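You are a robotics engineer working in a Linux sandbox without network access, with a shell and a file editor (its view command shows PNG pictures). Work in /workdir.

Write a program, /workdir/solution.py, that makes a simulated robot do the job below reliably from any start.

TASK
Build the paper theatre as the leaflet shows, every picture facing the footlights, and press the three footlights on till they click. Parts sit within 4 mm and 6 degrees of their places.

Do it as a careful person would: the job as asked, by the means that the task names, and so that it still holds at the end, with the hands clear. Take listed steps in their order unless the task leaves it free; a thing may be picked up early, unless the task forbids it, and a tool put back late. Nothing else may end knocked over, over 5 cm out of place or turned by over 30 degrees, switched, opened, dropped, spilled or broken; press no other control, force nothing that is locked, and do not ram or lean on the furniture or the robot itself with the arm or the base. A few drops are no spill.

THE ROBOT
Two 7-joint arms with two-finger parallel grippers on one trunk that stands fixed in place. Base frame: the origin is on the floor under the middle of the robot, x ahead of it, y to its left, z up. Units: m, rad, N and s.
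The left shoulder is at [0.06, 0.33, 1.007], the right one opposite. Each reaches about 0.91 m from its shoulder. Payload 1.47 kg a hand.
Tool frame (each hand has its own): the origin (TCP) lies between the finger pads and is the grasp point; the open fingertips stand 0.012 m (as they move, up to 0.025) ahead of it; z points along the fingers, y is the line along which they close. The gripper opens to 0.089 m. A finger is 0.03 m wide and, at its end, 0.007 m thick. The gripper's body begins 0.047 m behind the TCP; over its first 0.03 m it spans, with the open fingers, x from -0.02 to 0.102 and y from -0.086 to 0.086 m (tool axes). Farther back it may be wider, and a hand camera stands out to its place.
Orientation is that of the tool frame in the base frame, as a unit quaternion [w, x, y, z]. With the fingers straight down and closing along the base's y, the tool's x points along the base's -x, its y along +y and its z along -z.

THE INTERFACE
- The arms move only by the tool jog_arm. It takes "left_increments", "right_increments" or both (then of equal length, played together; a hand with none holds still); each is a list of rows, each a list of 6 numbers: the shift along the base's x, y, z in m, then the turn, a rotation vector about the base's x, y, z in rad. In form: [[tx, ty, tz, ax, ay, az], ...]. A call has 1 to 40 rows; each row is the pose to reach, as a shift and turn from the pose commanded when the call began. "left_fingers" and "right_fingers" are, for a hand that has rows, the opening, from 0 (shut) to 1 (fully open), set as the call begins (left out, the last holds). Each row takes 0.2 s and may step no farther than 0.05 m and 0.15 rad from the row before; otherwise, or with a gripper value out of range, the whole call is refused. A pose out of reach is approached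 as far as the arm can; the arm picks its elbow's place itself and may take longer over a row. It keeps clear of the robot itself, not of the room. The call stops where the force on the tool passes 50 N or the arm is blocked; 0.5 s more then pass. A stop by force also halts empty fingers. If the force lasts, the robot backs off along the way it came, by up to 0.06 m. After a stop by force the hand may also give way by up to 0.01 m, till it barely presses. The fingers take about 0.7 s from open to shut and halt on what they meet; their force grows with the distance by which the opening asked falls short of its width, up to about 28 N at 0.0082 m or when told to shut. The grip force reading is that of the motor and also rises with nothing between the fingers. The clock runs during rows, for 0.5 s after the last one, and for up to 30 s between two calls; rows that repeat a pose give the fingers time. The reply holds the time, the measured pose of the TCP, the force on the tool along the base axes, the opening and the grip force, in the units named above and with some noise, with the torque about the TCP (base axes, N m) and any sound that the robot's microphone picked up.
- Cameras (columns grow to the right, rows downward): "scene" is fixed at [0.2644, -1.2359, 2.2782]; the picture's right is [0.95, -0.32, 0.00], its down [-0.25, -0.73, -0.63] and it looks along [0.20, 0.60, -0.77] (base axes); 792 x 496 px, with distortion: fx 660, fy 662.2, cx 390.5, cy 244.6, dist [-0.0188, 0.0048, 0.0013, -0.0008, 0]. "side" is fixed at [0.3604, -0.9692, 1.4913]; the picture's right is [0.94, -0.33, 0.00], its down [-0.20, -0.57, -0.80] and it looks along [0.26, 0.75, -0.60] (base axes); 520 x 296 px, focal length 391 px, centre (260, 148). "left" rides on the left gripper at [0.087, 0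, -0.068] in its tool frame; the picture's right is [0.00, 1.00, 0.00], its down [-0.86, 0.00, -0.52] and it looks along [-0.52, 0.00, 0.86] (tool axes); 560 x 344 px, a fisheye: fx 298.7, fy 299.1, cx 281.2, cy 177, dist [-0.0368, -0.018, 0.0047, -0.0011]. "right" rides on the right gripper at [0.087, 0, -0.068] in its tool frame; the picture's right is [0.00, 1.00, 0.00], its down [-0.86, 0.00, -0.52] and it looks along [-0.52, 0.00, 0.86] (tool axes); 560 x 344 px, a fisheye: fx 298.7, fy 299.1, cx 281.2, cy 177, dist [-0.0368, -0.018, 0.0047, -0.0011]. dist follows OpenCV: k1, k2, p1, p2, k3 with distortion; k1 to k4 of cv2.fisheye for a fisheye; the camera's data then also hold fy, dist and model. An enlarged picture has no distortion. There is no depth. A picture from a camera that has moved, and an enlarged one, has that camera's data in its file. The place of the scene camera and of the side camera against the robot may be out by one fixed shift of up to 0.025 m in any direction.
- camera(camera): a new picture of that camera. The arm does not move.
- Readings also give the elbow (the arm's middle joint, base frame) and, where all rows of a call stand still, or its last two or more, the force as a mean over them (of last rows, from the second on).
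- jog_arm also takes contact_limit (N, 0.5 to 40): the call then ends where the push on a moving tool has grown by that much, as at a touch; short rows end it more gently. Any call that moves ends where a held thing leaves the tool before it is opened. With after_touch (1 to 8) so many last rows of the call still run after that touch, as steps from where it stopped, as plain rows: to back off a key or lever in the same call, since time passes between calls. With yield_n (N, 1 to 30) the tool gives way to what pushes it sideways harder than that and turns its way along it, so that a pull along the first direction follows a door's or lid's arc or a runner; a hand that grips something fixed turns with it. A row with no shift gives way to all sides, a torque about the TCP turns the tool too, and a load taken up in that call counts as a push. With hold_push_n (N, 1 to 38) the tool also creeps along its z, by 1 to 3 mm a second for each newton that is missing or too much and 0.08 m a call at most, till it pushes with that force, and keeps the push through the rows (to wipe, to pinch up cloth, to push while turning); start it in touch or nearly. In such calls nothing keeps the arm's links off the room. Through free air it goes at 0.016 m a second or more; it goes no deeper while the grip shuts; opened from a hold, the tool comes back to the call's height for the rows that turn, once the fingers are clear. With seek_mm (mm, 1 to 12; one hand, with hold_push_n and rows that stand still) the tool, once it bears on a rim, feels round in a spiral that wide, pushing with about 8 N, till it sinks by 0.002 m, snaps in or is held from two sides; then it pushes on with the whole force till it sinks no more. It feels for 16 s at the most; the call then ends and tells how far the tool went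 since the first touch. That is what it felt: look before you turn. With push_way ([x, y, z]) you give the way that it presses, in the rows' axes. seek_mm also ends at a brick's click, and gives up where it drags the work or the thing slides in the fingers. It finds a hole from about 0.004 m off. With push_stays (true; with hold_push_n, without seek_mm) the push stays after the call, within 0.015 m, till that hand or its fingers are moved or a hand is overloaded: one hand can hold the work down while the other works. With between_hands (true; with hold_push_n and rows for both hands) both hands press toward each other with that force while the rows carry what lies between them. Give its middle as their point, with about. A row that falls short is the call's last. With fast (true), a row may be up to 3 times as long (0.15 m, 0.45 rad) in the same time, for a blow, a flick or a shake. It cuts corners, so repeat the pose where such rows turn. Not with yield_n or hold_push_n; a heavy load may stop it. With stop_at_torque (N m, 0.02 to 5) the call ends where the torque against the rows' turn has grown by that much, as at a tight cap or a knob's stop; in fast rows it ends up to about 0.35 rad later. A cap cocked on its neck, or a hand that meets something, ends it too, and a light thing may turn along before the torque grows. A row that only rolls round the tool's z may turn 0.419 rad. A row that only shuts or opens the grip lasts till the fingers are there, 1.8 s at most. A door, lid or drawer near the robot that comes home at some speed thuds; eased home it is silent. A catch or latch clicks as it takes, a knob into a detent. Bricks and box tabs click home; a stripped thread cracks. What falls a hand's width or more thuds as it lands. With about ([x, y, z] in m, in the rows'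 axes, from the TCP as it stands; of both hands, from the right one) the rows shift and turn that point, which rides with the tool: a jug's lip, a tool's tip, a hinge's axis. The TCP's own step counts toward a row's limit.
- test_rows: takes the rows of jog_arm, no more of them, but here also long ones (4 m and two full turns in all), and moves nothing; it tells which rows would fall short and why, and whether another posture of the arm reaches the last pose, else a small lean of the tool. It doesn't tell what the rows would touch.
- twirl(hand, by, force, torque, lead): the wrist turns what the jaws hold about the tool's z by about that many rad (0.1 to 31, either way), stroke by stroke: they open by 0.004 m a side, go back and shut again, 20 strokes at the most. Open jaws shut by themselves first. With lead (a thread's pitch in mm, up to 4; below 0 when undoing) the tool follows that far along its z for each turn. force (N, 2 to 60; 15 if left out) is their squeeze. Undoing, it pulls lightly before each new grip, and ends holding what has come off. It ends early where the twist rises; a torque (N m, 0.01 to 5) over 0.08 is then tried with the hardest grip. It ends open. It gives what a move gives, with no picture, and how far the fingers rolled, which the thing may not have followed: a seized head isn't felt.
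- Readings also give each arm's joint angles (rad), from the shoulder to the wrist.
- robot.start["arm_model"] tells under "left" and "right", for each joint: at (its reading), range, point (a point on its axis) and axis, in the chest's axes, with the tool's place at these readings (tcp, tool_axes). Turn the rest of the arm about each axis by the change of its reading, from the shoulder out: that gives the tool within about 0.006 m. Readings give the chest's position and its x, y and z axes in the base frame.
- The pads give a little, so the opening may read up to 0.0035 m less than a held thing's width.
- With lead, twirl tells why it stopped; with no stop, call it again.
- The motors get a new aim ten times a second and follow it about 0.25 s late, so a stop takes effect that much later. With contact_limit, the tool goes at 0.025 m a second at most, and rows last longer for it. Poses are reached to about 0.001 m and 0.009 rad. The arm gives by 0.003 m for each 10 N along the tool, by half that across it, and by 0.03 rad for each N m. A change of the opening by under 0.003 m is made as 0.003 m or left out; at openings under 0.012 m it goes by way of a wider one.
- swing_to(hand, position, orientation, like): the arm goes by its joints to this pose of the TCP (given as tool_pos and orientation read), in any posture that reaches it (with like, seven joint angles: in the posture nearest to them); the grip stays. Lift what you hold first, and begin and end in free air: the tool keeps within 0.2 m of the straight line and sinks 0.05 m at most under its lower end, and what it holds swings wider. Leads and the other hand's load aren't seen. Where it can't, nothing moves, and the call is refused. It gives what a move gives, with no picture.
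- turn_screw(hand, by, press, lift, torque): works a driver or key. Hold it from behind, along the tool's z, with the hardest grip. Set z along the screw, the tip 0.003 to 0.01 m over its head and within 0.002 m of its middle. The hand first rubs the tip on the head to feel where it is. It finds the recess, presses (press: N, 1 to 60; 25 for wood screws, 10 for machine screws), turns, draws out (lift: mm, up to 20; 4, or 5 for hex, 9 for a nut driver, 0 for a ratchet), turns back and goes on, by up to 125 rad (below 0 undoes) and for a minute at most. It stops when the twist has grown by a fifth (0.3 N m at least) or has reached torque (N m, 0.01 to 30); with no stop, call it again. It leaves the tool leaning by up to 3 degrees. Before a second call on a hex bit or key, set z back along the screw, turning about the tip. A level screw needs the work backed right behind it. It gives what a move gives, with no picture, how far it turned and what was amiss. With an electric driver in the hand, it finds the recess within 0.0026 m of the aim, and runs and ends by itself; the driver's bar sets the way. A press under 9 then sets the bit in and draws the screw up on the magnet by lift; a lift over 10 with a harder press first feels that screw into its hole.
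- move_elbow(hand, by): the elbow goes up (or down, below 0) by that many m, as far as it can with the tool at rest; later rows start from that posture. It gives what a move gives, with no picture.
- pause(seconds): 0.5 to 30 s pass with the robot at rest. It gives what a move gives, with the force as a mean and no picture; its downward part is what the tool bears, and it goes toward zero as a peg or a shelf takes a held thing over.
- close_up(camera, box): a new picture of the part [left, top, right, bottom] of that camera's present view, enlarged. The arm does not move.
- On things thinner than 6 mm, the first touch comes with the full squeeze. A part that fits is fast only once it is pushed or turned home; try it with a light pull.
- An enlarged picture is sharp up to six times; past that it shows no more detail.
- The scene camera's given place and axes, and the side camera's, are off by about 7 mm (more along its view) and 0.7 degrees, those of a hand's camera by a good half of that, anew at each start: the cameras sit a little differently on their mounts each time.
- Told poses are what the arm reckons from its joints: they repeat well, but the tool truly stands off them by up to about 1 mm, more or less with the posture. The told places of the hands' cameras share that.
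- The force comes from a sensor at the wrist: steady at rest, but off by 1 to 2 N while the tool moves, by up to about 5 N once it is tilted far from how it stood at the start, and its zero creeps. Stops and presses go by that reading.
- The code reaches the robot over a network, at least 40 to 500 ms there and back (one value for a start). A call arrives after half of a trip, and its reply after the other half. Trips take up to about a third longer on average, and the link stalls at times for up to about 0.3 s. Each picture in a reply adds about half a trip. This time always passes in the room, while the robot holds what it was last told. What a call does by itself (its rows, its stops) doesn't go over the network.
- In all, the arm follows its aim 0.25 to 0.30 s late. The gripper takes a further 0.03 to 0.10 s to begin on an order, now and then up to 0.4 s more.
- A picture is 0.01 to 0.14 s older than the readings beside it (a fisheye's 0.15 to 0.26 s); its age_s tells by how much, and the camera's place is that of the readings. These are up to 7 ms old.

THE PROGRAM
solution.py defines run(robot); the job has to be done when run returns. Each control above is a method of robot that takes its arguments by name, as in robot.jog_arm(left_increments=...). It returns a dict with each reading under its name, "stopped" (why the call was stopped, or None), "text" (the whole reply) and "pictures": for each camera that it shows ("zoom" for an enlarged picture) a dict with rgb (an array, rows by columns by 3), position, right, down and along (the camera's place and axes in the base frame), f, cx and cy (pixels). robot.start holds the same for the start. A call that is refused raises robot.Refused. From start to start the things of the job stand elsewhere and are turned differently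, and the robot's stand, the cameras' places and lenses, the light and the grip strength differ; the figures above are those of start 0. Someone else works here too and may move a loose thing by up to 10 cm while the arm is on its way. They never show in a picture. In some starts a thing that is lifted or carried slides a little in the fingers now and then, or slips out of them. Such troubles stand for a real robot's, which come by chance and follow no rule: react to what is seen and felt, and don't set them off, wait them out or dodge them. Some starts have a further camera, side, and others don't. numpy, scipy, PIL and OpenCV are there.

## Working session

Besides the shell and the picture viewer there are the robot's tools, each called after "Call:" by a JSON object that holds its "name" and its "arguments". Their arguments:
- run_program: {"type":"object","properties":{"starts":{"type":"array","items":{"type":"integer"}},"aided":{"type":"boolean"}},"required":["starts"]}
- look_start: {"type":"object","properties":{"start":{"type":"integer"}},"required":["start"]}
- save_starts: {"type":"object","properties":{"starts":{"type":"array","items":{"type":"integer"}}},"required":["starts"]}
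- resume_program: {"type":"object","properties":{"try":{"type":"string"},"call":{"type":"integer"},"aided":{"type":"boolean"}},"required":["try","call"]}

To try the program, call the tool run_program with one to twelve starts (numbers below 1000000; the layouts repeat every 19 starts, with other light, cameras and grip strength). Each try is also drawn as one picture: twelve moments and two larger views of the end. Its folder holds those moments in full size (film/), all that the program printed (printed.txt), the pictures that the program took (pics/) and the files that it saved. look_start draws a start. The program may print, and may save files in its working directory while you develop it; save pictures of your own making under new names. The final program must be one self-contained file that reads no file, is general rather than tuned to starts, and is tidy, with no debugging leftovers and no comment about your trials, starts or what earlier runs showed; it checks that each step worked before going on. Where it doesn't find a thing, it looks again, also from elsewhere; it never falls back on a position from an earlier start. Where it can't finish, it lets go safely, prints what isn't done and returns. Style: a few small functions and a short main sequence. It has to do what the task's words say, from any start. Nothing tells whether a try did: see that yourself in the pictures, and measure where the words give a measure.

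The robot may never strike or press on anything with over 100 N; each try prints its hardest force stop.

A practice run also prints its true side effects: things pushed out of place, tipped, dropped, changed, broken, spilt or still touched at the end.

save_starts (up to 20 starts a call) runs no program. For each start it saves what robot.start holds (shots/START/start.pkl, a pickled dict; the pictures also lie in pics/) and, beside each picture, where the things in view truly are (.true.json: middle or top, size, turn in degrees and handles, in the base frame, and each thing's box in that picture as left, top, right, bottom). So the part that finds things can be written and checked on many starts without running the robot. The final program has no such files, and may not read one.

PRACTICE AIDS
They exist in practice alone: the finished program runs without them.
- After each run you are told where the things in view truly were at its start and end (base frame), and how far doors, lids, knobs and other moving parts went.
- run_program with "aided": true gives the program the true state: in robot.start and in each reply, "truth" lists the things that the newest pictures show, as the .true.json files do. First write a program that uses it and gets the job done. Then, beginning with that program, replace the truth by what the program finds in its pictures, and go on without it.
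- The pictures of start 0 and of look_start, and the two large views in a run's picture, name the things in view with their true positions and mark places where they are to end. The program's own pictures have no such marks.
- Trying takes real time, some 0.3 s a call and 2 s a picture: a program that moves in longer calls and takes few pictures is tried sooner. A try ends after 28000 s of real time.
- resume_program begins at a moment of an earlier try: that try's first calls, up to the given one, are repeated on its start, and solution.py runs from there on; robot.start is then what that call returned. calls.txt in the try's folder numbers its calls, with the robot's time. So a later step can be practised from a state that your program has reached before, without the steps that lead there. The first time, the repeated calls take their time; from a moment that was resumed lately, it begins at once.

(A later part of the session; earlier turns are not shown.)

```bash
cd /workdir && ls && cat mk.sh && cat dev.py && wc -l src/* src_v1/*
```

```text
__pycache__
all.txt
cal11.pkl
design.py
dev.py
e.py
e28.py
ed.py
faces.pkl
ik.py
lg.sh
mk.sh
p1.py
p2.py
p3.py
pics
runs
shapes.py
shots
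solution.py
src
src_v1
start0
tab.py
v
x1.py
xlib.py
#!/bin/bash
# mk.sh [job file] : development build; "mk.sh final" leaves out the hooks
cd /workdir
if [ "$1" = final ]; then cat src/[1-8]0_*.py > solution.py
else cat src/[1-8]0_*.py $1 src/90_debug.py > solution.py; fi
python3 -m py_compile solution.py && wc -l solution.py
import numpy as np, cv2, json, pickle
def proj(p,P):
    P=np.asarray(P,float); d=P-np.array(p['position']); x,y,z=d@np.array(p['right']),d@np.array(p['down']),d@np.array(p['along'])
    fy=p.get('fy',p['f']); m=p.get('model')
    if m=='fisheye':
        r=np.hypot(x,y)+1e-12; th=np.arctan2(r,z); k=p['dist']
        t=th*(1+k[0]*th**2+k[1]*th**4+k[2]*th**6+k[3]*th**8); a,b=t*x/r,t*y/r
    else:
        a,b=x/z,y/z
        if m=='radial':
            k=p['dist']; r2=a*a+b*b; s=1+k[0]*r2+k[1]*r2**2+k[4]*r2**3
            a,b=a*s+2*k[2]*a*b+k[3]*(r2+2*a*a), b*s+k[2]*(r2+2*b*b)+2*k[3]*a*b
    return np.stack([p['cx']+p['f']*a,p['cy']+fy*b],-1)
def load(path):
    p=json.load(open(path[:-4]+'.json')); p['rgb']=cv2.imread(path)[:,:,::-1].copy()
    for k in ('position','right','down','along'): p[k]=np.array(p[k])
    return p
def ortho(p,O,ex,ey,w,h,res):
    u,v=np.meshgrid(np.arange(w),np.arange(h))
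    P=np.array(O)+res*(u[...,None]*np.array(ex)+v[...,None]*np.array(ey))
    q=proj(p,P).astype(np.float32)
    return cv2.remap(p['rgb'],q[...,0],q[...,1],cv2.INTER_CUBIC)
def save(name,im): cv2.imwrite(name,im[:,:,::-1] if im.ndim==3 else im)
def tile(ims,n):
    h=max(i.shape[0] for i in ims);w=max(i.shape[1] for i in ims)
    W=np.zeros((h*((len(ims)+n-1)//n),w*n,3),np.uint8)
    for k,i in enumerate(ims):
        if i.ndim==2:i=np.dstack([i]*3)
        W[k//n*h:k//n*h+i.shape[0],k%n*w:k%n*w+i.shape[1]]=i
    return W
def pk(run,name):
    import glob
    return pickle.load(open(glob.glob(f'/workdir/runs/{run:03d}_*/{name}.pkl')[0],'rb'))
import glob, types
def sol():
    m=types.ModuleType('sol'); import sys; sys.modules['sol']=m
    exec(''.join(open(f).read() for f in sorted(glob.glob('/workdir/src/[1-8]0_*.py'))),m.__dict__); return m
S=sol()
def V(run,start,n):
    d=pickle.load(open(glob.glob(f'/workdir/runs/{run:03d}_*t{start}/v{n}.pkl')[0],'rb'))
    d['picture']['rgb']=cv2.imdecode(d['picture']['rgb'],1); v=S.View(d['picture'],d['camera']); v.d=d; v.id=n; return v
def show(run,start,ns,cols=3,k=1):
    ims=[]
    for n in ns:
        im=V(run,start,n).picture['rgb'].copy(); cv2.putText(im,str(n),(4,18),0,0.6,(255,255,0),2); ims.append(cv2.resize(im,None,fx=k,fy=k,interpolation=cv2.INTER_AREA))
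    save('/workdir/v/a.png',tile(ims,cols))
r6=lambda m:None if m is None else np.round(S.six(m),2).tolist()
def rect(v,place,xs,ys,k,gain=2,tick=10):
    x,y=np.meshgrid(np.arange(xs[0],xs[1],1/k),np.arange(ys[1],ys[0],-1/k))
    im=np.nan_to_num(v.colours(S.apply(place,np.dstack([x,y,0*x]))))
    im=np.clip(im*gain,0,255).astype(np.uint8).copy()
    for a in range(int(np.ceil(xs[0]/tick))*tick,xs[1],tick):
        X=int((a-xs[0])*k); cv2.line(im,(X,0),(X,8),(0,255,255)); cv2.putText(im,str(a),(X-10,20),0,0.4,(0,255,255))
    for a in range(int(np.ceil(ys[0]/5))*5,ys[1],5):
        Y=int((ys[1]-a)*k); cv2.line(im,(0,Y),(8,Y),(0,255,255)); cv2.putText(im,str(a),(10,Y+4),0,0.4,(0,255,255))
    return im
def drops(run):
    out=[]
    for f in sorted(glob.glob(f'/workdir/runs/{run:03d}_*/drop*.pkl'),key=lambda f:(int(f.split('start')[1].split('/')[0]),int(f.split('drop')[1][:-4]))):
        d=pickle.load(open(f,'rb')); d['start']=int(f.split('start')[1].split('/')[0]); d['run']=run; out.append(d)
    return out
    81 src/10_head.py
   222 src/20_art.py
   134 src/30_see.py
   117 src/35_seek.py
   137 src/40_hand.py
   362 src/50_job.py
    66 src/90_debug.py
    60 src/vis0.py
    64 src_v1/10_head.py
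   197 src_v1/20_art.py
   126 src_v1/30_see.py
   137 src_v1/40_hand.py
   362 src_v1/50_job.py
    66 src_v1/90_debug.py
    60 src_v1/vis0.py
  2191 total
```

```bash
cd /workdir && cat src/10_head.py src/20_art.py
```

```text
"""Build the paper theatre as its leaflet shows.

The hand cameras are calibrated on the stage, the racks are drawn within reach and the stage is
turned to face the robot. Then the parts go in, in the leaflet's order: one hand carries a part by
its faces while the camera of the other measures how it hangs and checks that it is seated.

Lengths are in mm and angles in degrees. A pose is a 4 x 4 matrix. In the frame of every piece of
the kit x points to the audience's right, y away from the audience and z up.
"""
from functools import cached_property

import cv2
import numpy as np
from numpy.linalg import inv, norm
from scipy.fft import fftshift, irfft2, rfft2
from scipy.optimize import least_squares, linear_sum_assignment
from scipy.spatial import KDTree
from scipy.spatial.transform import Rotation


# ---------------------------------------------------------------------------------------- geometry

def pose(x=0.0, y=0.0, z=0.0, rx=0.0, ry=0.0, rz=0.0):
    matrix = np.eye(4)
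    matrix[:3, :3] = Rotation.from_rotvec([rx, ry, rz], degrees=True).as_matrix()
    matrix[:3, 3] = x, y, z
    return matrix


def poses(numbers):
    """Many poses at once, from rows of six numbers."""
    matrices = np.tile(np.eye(4), (len(numbers), 1, 1))
    matrices[:, :3, :3] = Rotation.from_rotvec(numbers[:, 3:], degrees=True).as_matrix()
    matrices[:, :3, 3] = numbers[:, :3]
    return matrices


def six(matrix):
    """The six numbers from which pose() makes this matrix."""
    return np.r_[matrix[:3, 3], Rotation.from_matrix(matrix[:3, :3]).as_rotvec(degrees=True)]


def apply(matrix, points):
    return np.asarray(points, float) @ matrix[:3, :3].T + matrix[:3, 3]


def unit(vector):
    return np.asarray(vector, float) / norm(vector)


def yaw(matrix):
    return np.degrees(np.arctan2(matrix[1, 0], matrix[0, 0]))


def apart(a, b, point=(0, 0, 0)):
    """How far two poses are from each other: the distance at a point of theirs, and the angle."""
    return norm(apply(a, point) - apply(b, point)), norm(six(inv(a) @ b)[3:])


def blend(a, b, share):
    return a @ pose(*six(inv(a) @ b) * share)


def turned(matrix, pivot, turn):
    """The pose after a turn (a rotation vector in the base frame) about a point."""
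    return pose(*pivot, *turn) @ pose(*-np.asarray(pivot)) @ matrix


def turn_between(a, b):
    """The shortest turn that takes one direction into another."""
    return Rotation.align_vectors([b], [a])[0].as_rotvec(degrees=True)


def at_height(matrix, z):
    return pose(z=z - matrix[2, 3]) @ matrix


def box(x, y, z):
    return np.array([(a, b, c) for a in x for b in y for c in z], float)


# ----------------------------------------------------------------------------------------- the kit

LONG_SLOTS = [(0, 68), (0, 95)]  # the backdrop's, in the stage and in the rack
FINGERTIP = 24.6  # how far the shut fingers reach beyond the tool's origin

COLOURS = dict(card=(172, 158, 132), leaf=(70, 92, 46), fir=(38, 68, 46), bark=(86, 54, 34),
               rust=(146, 78, 30), gold=(156, 118, 42), red=(126, 34, 36), blue=(56, 76, 104),
               grey=(116, 110, 106), night=(32, 42, 76), hill=(52, 72, 70), white=(215, 210, 200),
               table=(100, 125, 113), beech=(212, 160, 98), walnut=(104, 76, 66),
               birch=(226, 202, 160), slot=(50, 32, 18))

# Each picture is a list of "colour x,z x,z ..." shapes, painted in turn; the first is the outline.
# Two pairs are an ellipse (middle, radii). A "*" adds the mirror image of the points before it.
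PICTURES = {
    "backdrop": """night 88,0 88,124 *; blue 88,0 88,84 *; hill 88,0 88,50 *; fir 88,0 88,33 *;
        card 19.5,98 12,12""",
    "pine": """card 20,0 17,9 22,16 19,26 20,33 17,43 18,49 14,64 11,77 1,114 *; bark 3,5 3,20 *;
        leaf 19,0 14,5 5,7 *; fir 3,18 21,17 13,33 19,33 12,49 17,49 10,63 13,63 8,76 10,76 0,112 *""",
    "oak": """card -20,0 21,0 19,6 1,11 -1,17 -1,52 13,71 22,74 27,84 22,107 12,112 -5,113 -16,109
        -20,99 -22,80 -20,71 -14,66 -13,14; bark -16,4 -12,17 -13,68 -3,68 -3,60 8,73 12,73 -3,53
        -3,17 1,6; leaf 19,0 14,5 5,7 *; rust -6,80 15,13; gold -5,99 14,13; rust 13,85 13,12;
        rust 11,100 11,10""",
    "pillar": """card -16,0 16,0 16,20 13,25 17,41 15,53 24,82 31,123 7,123 7,130 4,132 -4,132 -7,130
        -7,123 -16,123; red 10,19 10,123 29,123 22,82 13,52 16,40; gold 15,0 15,18 *;
        gold 15,113 15,123 *""",
    "cottage": """card -23,0 23,0 23,25 29,30 19,48 19,58 10,58 7,53 -16,53 -29,30 -23,25;
        red 27,30 15,51 *; bark 11,51 17,48 17,57 11,57; blue 5,0 5,21 *; gold -14,17 4,5;
        gold 14,17 4,5""",
    "deer": """card -23,0 23,0 18,9 17,22 20,35 14,39 -5,40 -9,46 -4,58 -8,65 -22,65 -25,46 -18,37
        -16,9; leaf 22,0 16,5 5,7 *; rust 1,29 17,8; rust -15,32 -16,45 -10,47 -6,35; rust -16,47 7,4;
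        rust -13,4 -11,24 -4,24 -4,4 -7,4 -8,22 -10,4; rust 7,4 7,24 14,24 16,4 13,4 11,22 10,4""",
    "fern": """card 21,0 18,8 23,25 15,33 1,35 *; leaf 19,0 10,7 17,13 22,25 19,25 8,14 13,31 10,32
        3,16 2,33 *""",
    "fox": """card -20,0 20,0 14,9 14,24 20,29 12,35 10,42 -1,42 -4,30 -9,26 -16,30 -19,24 -16,8;
        leaf 18,0 14,5 5,7 *; rust 2,14 9,12; rust -10,14 7,10; rust -1,25 0,41 4,35 8,41 10,34 19,29
        8,25; card 6,18 3,7; card -14,24 3,3""",
    "toadstool": """card 16,0 12,9 15,18 14,25 8,31 1,33 *; leaf 15,0 11,5 4,7 *; card 3,2 3,18 *;
        red 14,18 12,25 7,30 1,32 *""",
    "hare": """card -17,0 17,0 15,15 8,21 2,24 1,40 -10,40 -12,28 -15,21 -12,12; leaf 15,0 11,5 4,7 *;
        grey 3,11 10,8; grey -7,20 6,5; grey -7,31 2,7; grey -2,31 2,7""",
    "crest": """gold 43,0 38,8 26,14 16,17 13,24 8,29 1,31 *; red 0,15 10,10;
        card 0,11 4,9 3,14 7,17 2,18 0,22 *""",
    "footlight": "birch 0,0 10,10; gold 0,0 7.5,7.5; white 0,0.3 5.7,5.7",
}


class Sprite:
    """A flat picture of a thing, to be sought in the cameras' pictures."""

    def __init__(self, shapes, cell, plane, weights=(1, 1, 1), border=0):
        self.cell, self.plane, self.weights = cell, plane, np.float32(weights)
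        corners = np.vstack([points for _, points in shapes])
        self.low, self.high = corners.min(0) - border, corners.max(0) + border
        self.size = np.ceil((self.high - self.low) / cell).astype(int)
        canvas = np.full((*4 * self.size[::-1], 4), (*COLOURS["slot"], 0), np.uint8)
        for colour, points in shapes:
            pixels = np.round(((points - self.low) * 4 / cell - 0.5) * 16).astype(np.int32)
            cv2.fillPoly(canvas, [pixels], COLOURS[colour] + (255,), shift=4)
        small = cv2.resize(canvas, tuple(self.size), interpolation=cv2.INTER_AREA)
        self.rgb, self.mask = small[..., :3].astype(np.float32), small[..., 3] == 255

    def grid(self, margin=0):
        """The middles of the cells in the thing's frame, with so many more cells all round."""
        x, y = np.meshgrid(*[np.arange(-margin, n + margin) + 0.5 for n in self.size])
        return apply(self.plane, self.cell * np.dstack([x, y, 0 * x]) + (*self.low, 0))


def shapes_of(text, mirrored=False):
    shapes = []
    for shape in text.split(";"):
        colour, *words = shape.split()
        points = np.array([word.split(",") for word in words if word != "*"], float)
        if words[-1] == "*":
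            points = np.vstack([points, points[::-1] * (-1, 1)])
        elif len(points) == 2:
            angles = np.radians(np.arange(0, 360, 15))
            points = points[0] + points[1] * np.c_[np.cos(angles), np.sin(angles)]
        shapes.append((colour, points * (-1 if mirrored else 1, 1)))
    return shapes


def rectangle(x, y, width, depth):
    return (x, y) + np.array([(-1, -1), (1, -1), (1, 1), (-1, 1)]) * (width / 2, depth / 2)


def edges_of(corners, z, spacing=4):
    """Points along a level outline, each followed by the direction to the left of the outline."""
    rows = []
    for a, b in zip(corners, np.roll(corners, -1, 0)):
        count = int(norm(b - a) / spacing) + 1
        x, y = unit(b - a)
        rows += [(*a + (b - a) * (i + 0.5) / count, z, -y, x, 0) for i in range(count)]
    return np.array(rows)


class Board:
    """A block with slots; its frame lies in the middle of its top."""

    def __init__(self, name, colour, size, slots, full=False, tint=(1, -0.5, 0), ground="table"):
        self.name, self.size, self.slots = name, np.array(size), slots
        self.tint = tint  # the mix of red, green and blue in which its top stands out
        self.corners = np.c_[rectangle(0, 0, *size), np.zeros(4)]
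        self.holes = {slot: rectangle(*slot, 90.8 if slot in LONG_SLOTS else 24.8, 3.4)
                      for slot in slots if not full}
        shapes = [(ground, rectangle(0, 0, *self.size + 44)), (colour, rectangle(0, 0, *size))]
        self.sprite = Sprite(shapes + [("slot", hole) for hole in self.holes.values()], 3, pose())
        self.outline = edges_of(self.corners[:, :2], 0)
        if full:  # the tall cards hide its back
            self.sprite.mask &= self.sprite.grid()[..., 1] < 70
            self.outline = self.outline[self.outline[:, 1] < 110]
        self.place = None

    def edges(self):
        return np.vstack([self.outline, *[edges_of(hole[::-1], -1.2) for hole in self.holes.values()]])


class Part:
    """A piece to be put in. It stands at its spot on a board: first its rack, at last the stage."""
    board = spot = None

    @property
    def place(self):
        return self.board.place @ self.spot


class Card(Part):
    """A cut-out; its frame lies where its tab begins."""
    width, depth = 3, 14  # its thickness, and how far it goes in

    def __init__(self, name, hand, slot, fingertip, lean, pitch=0.0):
        self.name, self.hand, self.slot = name, hand, slot
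        self.sprite = sprite = Sprite(self.shapes(), 0.5, pose(y=-self.width / 2, rx=90))
        self.height, self.tip = sprite.high[1], fingertip[1]
        self.grip = pose(fingertip[0], 0, self.tip, ry=lean) @ from_above(hand)
        self.tilt = pose(z=-2, rx=pitch) @ pose(z=2)  # how it is held as it goes in
        self.drop = max(0, 12 - 23 / max(pitch, 1))  # how far a pitched card slides by itself
        inside = sprite.grid()[::8, ::8][sprite.mask[::8, ::8]]
        front = np.vstack([inside, apply(sprite.plane, edges_of(self.shapes()[1][1], 0, 2)[:, :3]),
                           apply(sprite.plane, edges_of(self.shapes()[0][1], 0, 2)[:, :3])])
        self.points, self.middle = np.vstack([front, front * (1, -1, 1)]), inside.mean(0) * (1, 0, 1)

    def shapes(self):
        tab = 45 if self.slot in LONG_SLOTS else 12
        text = f"card {tab - 2},-14 {tab},-12 {tab},0 *;" + PICTURES[self.name.split()[-1]]
        return shapes_of(text, self.name.startswith("right"))

    def sides(self):
        """The shapes that each side shows, and its plane."""
        blank = [("card", points * (-1, 1)) for _, points in self.shapes()]
        return [(self.shapes(), self.sprite.plane), (blank, pose(rz=180) @ self.sprite.plane)]


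class Beam(Card):
    """The beam is carried like a card; its frame lies in its underside."""
    width, depth, spot = 16, 9, pose(0, 35)

    def shapes(self):
        x = np.linspace(-113, 113, 161)
        swags = np.c_[x, 15.3 - 9.9 * np.abs(np.sin(np.pi * x / 22.6))]
        dots = "".join(f"; card {22.6 * k + 11.3},13.5 1.5,1.5" for k in range(-5, 5))
        bands = "red 114,0 114,20 *; gold 113,1.4 113,2.9 *; gold 113,17.1 113,18.6 *"
        return shapes_of(bands + dots) + [("gold", np.vstack([swags + (0, 0.6), swags[::-1] - (0, 0.6)]))]

    def sides(self):
        top = shapes_of("red 114,-8 114,8 *; slot 12.4,-1.7 12.4,1.7 *")
        return [(self.shapes(), self.sprite.plane), (top, pose(z=20)),
                (self.shapes()[:1], pose(rz=180) @ self.sprite.plane)]


def from_above(hand):
    """The tool with its shut fingertips at the origin, closing along y, its camera inward."""
    return pose(z=FINGERTIP) @ (pose(rx=180) if hand == "left" else pose(ry=180))


class Footlight(Part):
    """It is held by the fingers' lower corners, from the front, so that the hand stays clear of the
    beam and its camera looks straight down on it."""
    hand, width, height, tip = "right", 15, 21, 7
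    grip = pose(z=tip, rz=-90) @ pose(ry=52) @ pose(-10.5, 0, -4) @ from_above(hand)
    sprite = Sprite(shapes_of(PICTURES["footlight"]), 0.3, pose(z=10), weights=(0, 1, 0))
    blob = Sprite(shapes_of("birch 0,0 15,15; gold 0,0 7.5,7.5"), 1, pose(z=6), weights=(0, 1, 0))
    points = box((-7, 0, 7), (-7, 0, 7), (3, 10, 19))

    def __init__(self, name, x):
        self.name, self.spot, self.slot = name, pose(x, -88), (x, -68)


def unpack():
    """The stage, each hand's rack, and the cards in the leaflet's order."""
    stage = Board("stage", "beech", (230, 164), [
        (0, 68), (-60, 42), (-5, 42), (60, 42), (-72, 16), (26, 16), (72, 16), (-60, -10),
        (-14, -10), (60, -10), (-94, -36), (-38, -36), (30, -36), (94, -36)])
    racks = {
        "left": Board("dark rack", "walnut", (250, 240), [
            (0, 95), (-75, 35), (-5, 35), (75, 35), (-75, -30), (0, -30), (75, -30), (-75, -85),
            (30, -85)], full=True, tint=(1, -1.3, 0)),
        "right": Board("pale rack", "birch", (250, 240), [
            (-65, 95), (10, 95), (80, 95), (-70, -30), (0, -30), (70, -30)], full=True)}
    # Each grip leans so that the hand passes the card's neighbours in the rack and on the stage.
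    cards = [Card("backdrop", "left", (0, 68), (0, 108), -40, pitch=-0.7),
             Card("cottage", "right", (-5, 42), (8, 47), 0, pitch=12),
             Card("left pine", "left", (-60, 42), (0, 90), -20),
             Card("right pine", "right", (60, 42), (0, 90), -15),
             Card("deer", "left", (26, 16), (-10, 50), -20, pitch=4.5),
             Card("right oak", "left", (72, 16), (0, 98), -42),
             Card("left oak", "right", (-72, 16), (0, 96), 0),
             Card("fox", "left", (-14, -10), (4, 29), -10),
             Card("left fern", "left", (-60, -10), (-8, 22), -47, pitch=3),
             Card("right fern", "right", (60, -10), (8, 22), 45, pitch=3),
             Card("toadstool", "right", (-38, -36), (0, 20), 15),
             Card("hare", "left", (30, -36), (-1, 26), -22),
             Card("left pillar", "left", (-94, -36), (3, 108), -20),
             Card("right pillar", "right", (94, -36), (-3, 108), 0),
             Beam("beam", "right", (0, -36, 123), (0, 5), 0),
             Card("crest", "left", (0, -36, 143), (0, 17), -30),
             Footlight("left footlight", -55),
             Footlight("middle footlight", 0),
             Footlight("right footlight", 55)]
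    beam = Board("beam", "red", (228, 16), [(0, 0)], tint=(1, -1.3, 0), ground="birch")
    return stage, racks, beam, cards
```

```bash
cd /workdir && cat src/30_see.py src/35_seek.py
```

```text
# ------------------------------------------------------------------------------------------ seeing

CAMERA = pose(87, 0, -68, ry=-31.15) @ pose(rz=90)  # a hand's camera in its tool frame, as told
FINGER_SIDE = pose(x=15, ry=90)  # the plane of the fingers' sides that face the camera
FINGER_EDGES = np.array(  # their outer edges and ends in that plane, when they are wide open
    [row for s in (-1, 1) for k in np.linspace(0, 1, 6)
     for row in ((-8 * k, 51.9 * s, 0, 0, -s, 0), (-9.9, (47.5 + 2.5 * k) * s, 0, 1, 0, 0))])


class View:
    """A picture and the pose of the camera that took it."""

    def __init__(self, picture, camera):
        self.picture, self.camera = picture, camera
        self.rgb = cv2.GaussianBlur(picture["rgb"].astype(np.float32), (0, 0), 0.7)

    def pixels(self, points):
        lens = self.picture
        local = apply(inv(self.camera), points)
        across, depth = local[..., :2], local[..., 2:]
        scale = 1 / np.maximum(depth, 1)
        if lens.get("model") == "fisheye":
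            radius = norm(across, axis=-1, keepdims=True) + 1e-9
            angle = np.arctan2(radius, depth)
            scale = angle * np.polyval([*lens["dist"][::-1], 1], angle ** 2) / radius
        focal = lens["f"], lens.get("fy", lens["f"])
        return across * scale * focal + (lens["cx"] - 0.5, lens["cy"] - 0.5)

    def colours(self, points):
        """The colours seen at a grid of points; NaN where they lie outside the picture."""
        pixels = self.pixels(points).astype(np.float32)
        return cv2.remap(self.rgb, pixels, None, cv2.INTER_LINEAR, borderValue=(np.nan,) * 3)

    @cached_property
    def soft(self):
        return soften(self.rgb)

    def soft_colours(self, points):
        pixels = self.pixels(points).astype(np.float32)
        return cv2.remap(self.soft, pixels, None, cv2.INTER_LINEAR, borderMode=cv2.BORDER_REPLICATE)


def features(rgb):
    """What pictures are compared by: red against the table's green, yellow against blue, light."""
    red, green, blue = np.log(np.moveaxis(rgb, -1, 0) + 20)
    return np.dstack([0.5 * np.tanh((red - green + 0.05) / 0.15), green - blue, (red + green) / 2])


def match(view, sprite, places, span, mask=True):
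    """The best score and place of a sprite, shifted in its plane by up to span from the places."""
    margin = int(span / sprite.cell)
    grid, mask = sprite.grid(margin), (sprite.mask & mask).astype(np.uint8)
    sought, best = features(sprite.rgb) * sprite.weights, (-1.0, places[0])
    for place in places:
        seen = view.colours(apply(place, grid))
        seen[np.isnan(seen).any(2)] = COLOURS["grey"]
        scores = cv2.matchTemplate(features(seen) * sprite.weights, sought, cv2.TM_CCOEFF_NORMED, mask=mask)
        _, score, _, at = cv2.minMaxLoc(np.where(np.abs(scores) < 1, scores, 0))
        if score > best[0]:
            shift = sprite.plane[:3, :2] @ (np.subtract(at, margin) * sprite.cell)
            best = score, place @ pose(*shift)
    return best


def locate(view, sprite, place, span, roll, mask=True):
    """The score and place of an upright sprite within a shift of span and that roll of the place."""
    for step, span in ((roll / 4, span), (roll / 20, 2)):
        score, place = match(view, sprite, [place @ pose(ry=step * k) for k in range(-4, 5)], span, mask)
    return score, place


def edge_hits(view, edges, tint, place, reach):
    """The edge points that show within reach of this place: the points, their pixels, and the
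    factors that turn a miss in pixels into mm across the edge."""
    points, inward = edges[:, :3], edges[:, 3:]
    along = np.cross(inward, (0, 0, 1))
    offsets = np.arange(-reach - 0.6, reach + 0.61, 0.15)
    lines = points[:, None] + offsets[:, None] * inward[:, None]
    seen = np.mean([view.colours(apply(place, lines + k * along[:, None])) for k in (-1, 0, 1)], 0)
    shade = seen @ tint
    rise = np.nan_to_num(shade[:, 8:] - shade[:, :-8])
    peak, rows = rise[:, 1:-1].argmax(1) + 1, np.arange(len(edges))
    before, top, after = (rise[rows, peak + k] for k in (-1, 0, 1))
    sharp = (top > before) & (top > after) & (top > 1.5 + 0.1 * np.abs(shade[rows, peak + 8]))
    offset = offsets[peak + 4] + 0.075 * (before - after) / np.minimum(before - 2 * top + after, -1e-6)
    found = (points + offset[:, None] * inward)[sharp]
    pixels = view.pixels(apply(place, found))
    normal = (view.pixels(apply(place, found + along[sharp])) - pixels)[:, ::-1] * (1, -1)
    per_mm = ((view.pixels(apply(place, found + inward[sharp])) - pixels) * normal).sum(1)
    return edges[sharp], pixels, normal / per_mm[:, None]


def misses(view, place, hits):
    edges, pixels, factors = hits
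    return ((view.pixels(apply(place, edges[:, :3])) - pixels) * factors).sum(1)


def fit(view, board, place, free=(0, 1, 5)):
    """The board's place refined on its edges, or None if they are not near there. free names those
    of the six numbers of a pose that may change."""
    basis = np.eye(6)[list(free)]
    for reach in (12, 5, 2, 1):
        hits = edge_hits(view, board.edges(), board.tint, place, reach)
        if len(hits[0]) < 25:
            return None
        step = least_squares(lambda x: misses(view, place @ pose(*x @ basis), hits),
                             np.zeros(len(free)), loss="cauchy", f_scale=reach / 6)
        place = place @ pose(*step.x @ basis)
    enough = np.abs(hits[0][np.abs(step.fun) < 0.8, 3:5]).sum(0) >= board.size[::-1] / 10
    return place if enough.all() else None


def solve_mount(sightings, stage):
    """A camera's pose on its mount and the stage's place, from pairs of a view and the place that
    the stage seemed to have in it. The open fingers, seen in each view, steady the result."""
    guess = pose(*sightings[0][1][:3, 3], rz=yaw(sightings[0][1]))
    marks = [(view, edge_hits(view, stage.edges(), stage.tint, place, 1), None)
             for view, place in sightings]

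    def all_misses(x):
        back, place = inv(pose(*x[:6])), guess @ pose(*x[6:9], rz=x[9])
        return np.concatenate([
            misses(view, view.camera @ back @ inv(view.camera) @ place, hits) if fixed is None
            else 2 * misses(view, view.camera @ back @ fixed, hits) for view, hits, fixed in marks])

    x = least_squares(all_misses, np.zeros(10)).x
    fixed = inv(CAMERA) @ FINGER_SIDE
    for view, _ in sightings:
        place = view.camera @ inv(pose(*x[:6])) @ fixed
        marks.append((view, edge_hits(view, FINGER_EDGES, (-1, -1, -1), place, 2), fixed))
    x = least_squares(all_misses, x, loss="soft_l1", f_scale=0.4).x
    return pose(*x[:6]), guess @ pose(*x[6:9], rz=x[9])


# --------------------------------------------------------------------- seeing a part that lies anyhow

TOL, LAM = 0.15, 1
CELL = 2  # the step at which a part's sides are compared with pictures


def soften(rgb):
    """A picture's features and the strength of its edges, blurred so that a near miss still counts."""
    rise = np.hypot(*np.gradient(np.log(rgb + 20), axis=(0, 1))).max(2)
    return cv2.GaussianBlur(np.dstack([features(rgb), rise ** 2 / (rise ** 2 + 0.04 ** 2)]), (0, 0), 2)


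class Side:
    """One side of a part, as it would look in a softened picture."""

    def __init__(self, shapes, plane):
        sprite = Sprite(shapes, CELL / 4, plane, border=2.5)
        self.frame = plane @ pose(*(sprite.low + sprite.high) / 2)
        self.mask = cv2.dilate(np.uint8(sprite.mask), np.ones((5, 5)))[::4, ::4] > 0
        self.grid = sprite.grid()[::4, ::4]
        look = soften(cv2.GaussianBlur(sprite.rgb, (0, 0), 0.7))[::4, ::4]
        self.mean = look[self.mask].mean(0)
        self.look = (look - self.mean) * self.mask[..., None]

    def likeness(self, view, places):
        """How much the view looks like this side at each of the places, and how squarely it sees it."""
        seen = view.soft_colours(self.grid[self.mask] @ places[:, :3, :3].swapaxes(1, 2)
                                 + places[:, None, :3, 3])
        mean = seen.mean(1)
        seen = (seen - mean[:, None]).reshape(len(places), -1)
        score = seen @ unit(self.look[self.mask].ravel()) / np.sqrt((seen ** 2 + 0.0025).sum(1))
        off_colour = np.maximum(0, norm((mean - self.mean)[:, :2], axis=1) - TOL)
        camera = (inv(places @ self.frame) @ view.camera)[:, :3, 3]
        return score - off_colour * LAM, np.clip(camera[:, 2] / norm(camera, axis=1) - 0.2, 0, 0.5)

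    def sightings(self, view, near):
        """For each way that this side may be turned: its best score in the view, and the two places
        of the part that look like this from the camera. Their distance from it is left open."""
        eye, size = view.camera[:3, 3], 160
        screen = pose(*near, *turn_between((0, 0, 1), eye - near))
        y, x = CELL * (np.mgrid[:size, :size] - size // 2)
        spots = apply(screen, np.dstack([x, y, 0 * x]))
        seen = np.moveaxis(view.soft_colours(spots), 2, 0)
        seen = rfft2([*seen, (seen ** 2).sum(0)])
        tilts = [(0, 0), *[(a, 38) for a in range(0, 180, 45)], *[(a, 58) for a in range(0, 180, 30)]]
        for axis, tilt in tilts:
            for spin in np.arange(0, 360, 420 / max(self.mask.shape)):
                twins = [pose(rz=axis) @ pose(rx=angle) @ pose(rz=spin) for angle in (tilt, -tilt)]
                corner = apply(twins[0] @ inv(self.frame), self.grid[0, 0])[:2]
                warp = np.c_[twins[0][:2, :2], corner / CELL + size // 2], (size, size)
                mask = cv2.warpAffine(np.float32(self.mask), *warp).round()
                look = cv2.warpAffine(self.look, *warp)
                look = np.moveaxis(look - look[mask > 0].mean(0), 2, 0) * mask
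                *sums, squares = irfft2(seen * rfft2(mask).conj())
                spread = np.sqrt(squares - np.square(sums).sum(0) / mask.sum() + 0.01 * mask.sum())
                scores = irfft2((seen[:4] * rfft2(look).conj()).sum(0)) / spread / norm(look)
                _, score, _, at = cv2.minMaxLoc(fftshift(scores))
                there = turned(screen, eye, turn_between(near - eye, spots[at[::-1]] - eye))
                yield score, there[:3, 3], [there @ twin @ inv(self.frame) for twin in twins]


class Search:
    """Finds the whole pose of a part from several views of it."""

    def __init__(self, part, views):
        self.part, self.views = part, views
        self.sides = [Side(*side) for side in part.sides()]
        self.random = np.random.default_rng(0)

    def scores(self, places):
        total, weights = np.zeros(len(places)), 0.25
        for view in self.views:
            for side in self.sides:
                if (inv(places @ side.frame) @ view.camera)[:, 2, 3].max() > 30:
                    score, weight = side.likeness(view, places)
                    total, weights = total + score * weight, weights + weight
        return total / weights

    def best(self, places):
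        return places[self.scores(np.array(places)).argmax()]

    def refine(self, place, rounds, frame=None, spread=(2, 2, 2, 6, 6, 6)):
        """The best score and place nearby, by drawing ever closer round the best of random tries.
        They spread along and about the axes of a frame, given in the part's own."""
        frame = pose(*self.part.middle) if frame is None else frame
        mean, scatter = np.zeros(6), np.diag(np.square(spread))
        for _ in range(rounds):
            steps = np.vstack([mean, self.random.multivariate_normal(mean, scatter, 35)])
            places = place @ frame @ poses(steps) @ inv(frame)
            scores = self.scores(places)
            best = np.argsort(-scores)[:7]
            scatter = 0.6 * scatter + 0.4 * (steps[best] - mean).T @ (steps[best] - mean) / len(best)
            mean = steps[best].mean(0)
        return scores[best[0]], places[best[0]]

    def guesses(self, view, near):
        """Rough places from one view, each at the distance that suits all views best."""
        for side in self.sides:
            spots = []
            for _, spot, twins in sorted(side.sightings(view, near), key=lambda each: -each[0]):
                if len(spots) < 10 and sum(norm(spot - other) < 20 for other in spots) < 2:
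                    spots.append(spot)
                    ray = spot - view.camera[:3, 3]
                    shifts = [ray * (near[2] + z - spot[2]) / ray[2] for z in range(-32, 80, 2)]
                    for place in twins:
                        yield self.best([pose(*shift) @ place for shift in shifts])

    def around(self, near, possible):
        """The best score and place near a point, of those places that are possible."""
        found = [(0, place) for view in self.views[::2] for place in self.guesses(view, near)]
        for rounds, keep in ((3, 12), (8, 3), (14, 1)):
            found = [self.refine(place, rounds) for _, place in found]
            found = sorted(found, key=lambda each: -each[0] - possible(each[1]))[:keep]
        score, place = found[0]
        return score * possible(place), place
```

```bash
cd /workdir && cat src/40_hand.py; cat src/90_debug.py
```

```text
# ------------------------------------------------------------------------------------------ moving

REACH = 640  # the most that an arm is stretched, from shoulder to wrist
NUDGES = [(0, 0), (0, 1.5), (0, -1.5), (2.5, 0), (-2.5, 0)]


class Trouble(Exception):
    """A step that did not work."""


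class Hand:
    def __init__(self, robot, name):
        self.robot, self.name, self.side = robot, name, 1 if name == "left" else -1
        self.shoulder = 1000 * np.add(robot.start["arm_model"][name]["point"][0],
                                      robot.start["chest position"])
        self.mount = pose()  # the camera's true pose against its told one
        self.read(robot.start)

    def read(self, reply):
        w, *xyz = reply[f"{self.name}_orientation"]
        turn = Rotation.from_quat([*xyz, w]).as_rotvec(degrees=True)
        self.tool = pose(*np.multiply(reply[f"{self.name}_tool_pos"], 1000), *turn)
        self.gap = 1000 * reply[f"{self.name}_grip_width"]
        self.reply = reply

    def excess(self, tool):
        """By how much a pose of the tool lies out of reach."""
        x, y, z = apply(inv(tool), self.shoulder)
        return np.hypot(np.hypot(x, y) - 76, z + 247) - REACH

    def within_reach(self, place, grip):
        """The tool's pose for a held thing's place, leaning to the shoulder as far as it has to."""
        tool, pivot = place @ grip, place[:3, 3]
        axis = unit(np.cross(apply(tool, (0, 0, -247)) - pivot, self.shoulder - pivot))
        for _ in range(12):
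            if self.excess(tool) > 0.1:
                tool = turned(tool, pivot, axis * min(self.excess(tool) / 7, 6))
        return tool

    def steps(self, a, b, grip, step):
        start, end = self.within_reach(a, grip), self.within_reach(b, grip)
        distance, angle = apart(start, end)
        if distance <= step and angle <= min(step / 2, 7):
            return [end]
        middle = blend(a, b, 0.5)
        return self.steps(a, middle, grip, step) + self.steps(middle, b, grip, step)

    def rows(self, tools):
        rows = [[*(tool - self.tool)[:3, 3] / 1000, *np.radians(six(tool @ inv(self.tool))[3:])]
                for tool in tools]
        return {f"{self.name}_increments": np.round(rows, 6).tolist()}

    def play(self, tools, gap=None, **options):
        """Run through poses of the tool, one a row; False if the arm was stopped on the way."""
        if gap is not None:
            options[f"{self.name}_fingers"] = gap / 89
        for first in range(0, len(tools), 40):
            self.read(self.robot.jog_arm(**self.rows(tools[first:first + 40]), **options))
            if self.reply["stopped"]:
                return False
        return True

    def move(self, places, grip, step=42, **options):
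        """Take a frame through the places in straight lines; grip is the tool's pose in it."""
        tools = []
        for a, b in zip([self.tool @ inv(grip), *places], places):
            tools += self.steps(a, b, grip, step)
            tools.append(tools[-1])
        free = self.play(tools, **options)
        if "out of reach" in self.reply["text"] and apart(self.tool, tools[-1])[0] > 4:
            raise Trouble(f"the {self.name} arm did not reach its aim")
        if not free and "contact_limit" not in options:
            raise Trouble(self.reply["stopped"])
        return free

    def rest(self):
        self.read(self.robot.pause(seconds=0.5))

    def fingers(self, gap):
        self.play([self.tool] * 2, gap)

    def holds(self, width):
        return -2 < self.gap - width < 1.5

    def insert(self, seat, grip, depth):
        """Lower a held part into its seat. Where it bears on the rim, try a little to the side."""
        for nudge in NUDGES:
            self.move([seat @ pose(*nudge, depth + 4)], grip, step=10)
            for _ in range(2):
                self.move([seat @ pose(*nudge)], grip, step=4, contact_limit=7)
                height = (inv(seat) @ self.tool @ inv(grip))[2, 3]
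                log('IN', r6(inv(seat) @ self.tool @ inv(grip)))
                if height < 2:
                    return True
            if height < depth - 5:
                return True
        return False

    def settle(self, seat, grip):
        """Bring a part that is in its seat exactly over it, so that it does not lean."""
        for _ in range(4):
            x, y, z = (inv(seat) @ self.tool @ inv(grip))[:3, 3]
            if abs(y) < 0.5:
                return
            self.move([seat @ pose(x, 0, z)], grip)

    def park(self):
        """Swing to a place before the shoulder, the elbow up and the wrist free to turn outward."""
        tool = pose(360, 450 * self.side, 1070, rz=70 * self.side) @ pose(ry=180)
        x, y, z, w = Rotation.from_matrix(tool[:3, :3]).as_quat()
        self.read(self.robot.swing_to(hand=self.name, position=(tool[:3, 3] / 1000).tolist(),
                                      orientation=[w, x, y, z], like=[0, -0.6, 0, 2.3, 0, 1.4, -2.3]))

    def aim(self, point, distance, heading, slant, **options):
        """Point the camera at a point. It looks toward heading, counted outward from straight
        ahead, and by slant off straight down."""
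        place = pose(*point, rz=self.side * heading) @ pose(ry=180 - slant) @ pose(rz=90)
        self.move([place], pose(z=-distance) @ inv(CAMERA), **options)

    def look(self, points=None):
        """A new view from this hand's camera, enlarged on the points if any are given."""
        if points is None:
            picture = self.robot.camera(camera=self.name)["pictures"][self.name]
        else:
            wide = self.robot.start["pictures"][self.name]
            pixels = View(wide, self.tool @ CAMERA @ self.mount).pixels(points)
            size = np.array(wide["rgb"].shape[1::-1])
            low = np.clip(pixels.min(0) - 12, 0, size - 40)
            high = np.clip(pixels.max(0) + 12, low + 40, size)
            part = [int(value) for value in (*low, *high)]
            picture = self.robot.close_up(camera=self.name, box=part)["pictures"]["zoom"]
        told = self.tool @ CAMERA
        axes = np.c_[picture["right"], picture["down"], picture["along"]]
        told[:3, :3] = Rotation.from_matrix(axes).as_matrix()
        return View(picture, told @ self.mount)




# ---- development hooks
import pickle as _pk, builtins as _b, time as _t, inspect as _in, traceback as _tb
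_f = open('log.txt', 'w'); _n = [0]; _calls = [0]; _truth = [None]
def log(*a): _b.print(*a, file=_f, flush=True)
def print(*a): log('PRINT', *a); _b.print(*a)
def r6(m): return None if m is None else np.round(six(m), 2).tolist()
def _who(): return '/'.join(f.function for f in _in.stack(0)[2:8] if f.function not in ('move', 'play', '_play', 'run', '_run', '<listcomp>', '<lambda>', '<module>', 'main', '_run_code', '_run_module_as_main', 'build', 'attempt', 'install', '_install', 'set_up'))
_play0 = Hand.play
def _play(s, tools, gap=None, **o):
    ok = _play0(s, tools, gap, **o); r = s.reply; h = s.name
    e = np.r_[(s.tool - tools[-1])[:3, 3], six(s.tool @ inv(tools[-1]))[3:]]
    log(f"  #{_calls[0]} t{r['clock']} {h[0]} {_who()} n{len(tools)} at", np.round(s.tool[:3, 3], 1).tolist(), 'e', np.round(e, 1).tolist(), 'F', r[h + '_wrist_force'], 'gap', round(s.gap, 1), r[h + '_gripper_force'], 'q', np.round(r[h + '_joint angles'], 1).tolist(), (r['stopped'] or '')[:18])
    text = ' | '.join(l for l in r['text'].split('\n') if l and 'as was asked' not in l and not l.startswith(('left_', 'right_', 'left joints', 'right joints', 'chest', 'clock', 'truth', 'stops so far')))
    if text: log('     TEXT', text[:400])
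    return ok
Hand.play = _play
_look0 = Hand.look
def _look(s, points=None):
    v = _look0(s, points); _n[0] += 1; v.id = _n[0]
    p = dict(v.picture); p['rgb'] = cv2.imencode('.png', p['rgb'])[1]
    _pk.dump(dict(picture=p, camera=v.camera, hand=s.name, tool=s.tool, mount=s.mount, who=_who(), truth=_truth[0]), open(f'v{v.id}.pkl', 'wb'))
    log(f'  #{_calls[0]} view {v.id} {s.name[0]} {_who()}', v.rgb.shape[:2])
    return v
Hand.look = _look
_fit0 = fit
def fit(view, board, place, *a, **k):
    out = _fit0(view, board, place, *a, **k)
    log(f'   fit v{getattr(view, "id", 0)} {board.name}', 'from', r6(place), 'moved', None if out is None else r6(inv(place) @ out))
    return out
_match0 = match
def match(view, sprite, places, span, *a, **k):
    out = _match0(view, sprite, places, span, *a, **k)
    if 'sort' not in _who() and 'locate' not in _who(): log(f'   match v{getattr(view, "id", 0)} {_who()} {out[0]:.2f}', r6(out[1]), 'off', r6(inv(places[len(places) // 2]) @ out[1]))
    return out
class _Spy:
    def __init__(s, r):
        s._r = r; s.start = r.start; s.Refused = r.Refused
        if 'FROM' in globals():
            s.start = {**_pk.load(open(f'/workdir/shots/{FROM}/start.pkl', 'rb')), **{k: v for k, v in r.start.items() if k != 'pictures'}}
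    def __getattr__(s, n):
        def call(**k):
            _calls[0] += 1; r = getattr(s._r, n)(**k); _truth[0] = r.get('truth') or _truth[0]; return r
        return call
import copy as _cp
def _state(o): return {k: v for k, v in o.__dict__.items() if k in ('place', 'holes', 'source', 'mount', 'front', 'clear', 'leans')}
_install0 = Job.install
def _install(s, part):
    log('=====', part.name, _calls[0])
    _pk.dump(dict(job=_state(s), stage=_state(s.stage), racks={k: _state(v) for k, v in s.racks.items()}, hands={k: _state(v) for k, v in s.hands.items()}, parts={p.name: _state(p) for p in s.cards}, first=part.name), open(f'ck{_calls[0]}.pkl', 'wb'))
    return _install0(s, part)
Job.install = _install
def restore(robot, path):
    job = Job(robot); d = _pk.load(open('/workdir/runs/' + path + '.pkl', 'rb')); _calls[0] = int(path.split('ck')[-1])
    job.__dict__.update(d['job']); job.stage.__dict__.update(d['stage'])
    for k in job.hands: job.hands[k].__dict__.update(d['hands'][k]); job.racks[k].__dict__.update(d['racks'][k])
    while job.cards[0].name != d['first']: del job.cards[0]
    for p in job.cards: p.__dict__.update(d['parts'].get(p.name, {}))
    return job
_run = run
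def run(robot):
    t = _t.time()
    try: _run(_Spy(robot))
    except Exception: log(_tb.format_exc()); print(_tb.format_exc().split('\n')[-2])
    log('real', round(_t.time() - t), 'cpu', round(_t.process_time()))
```

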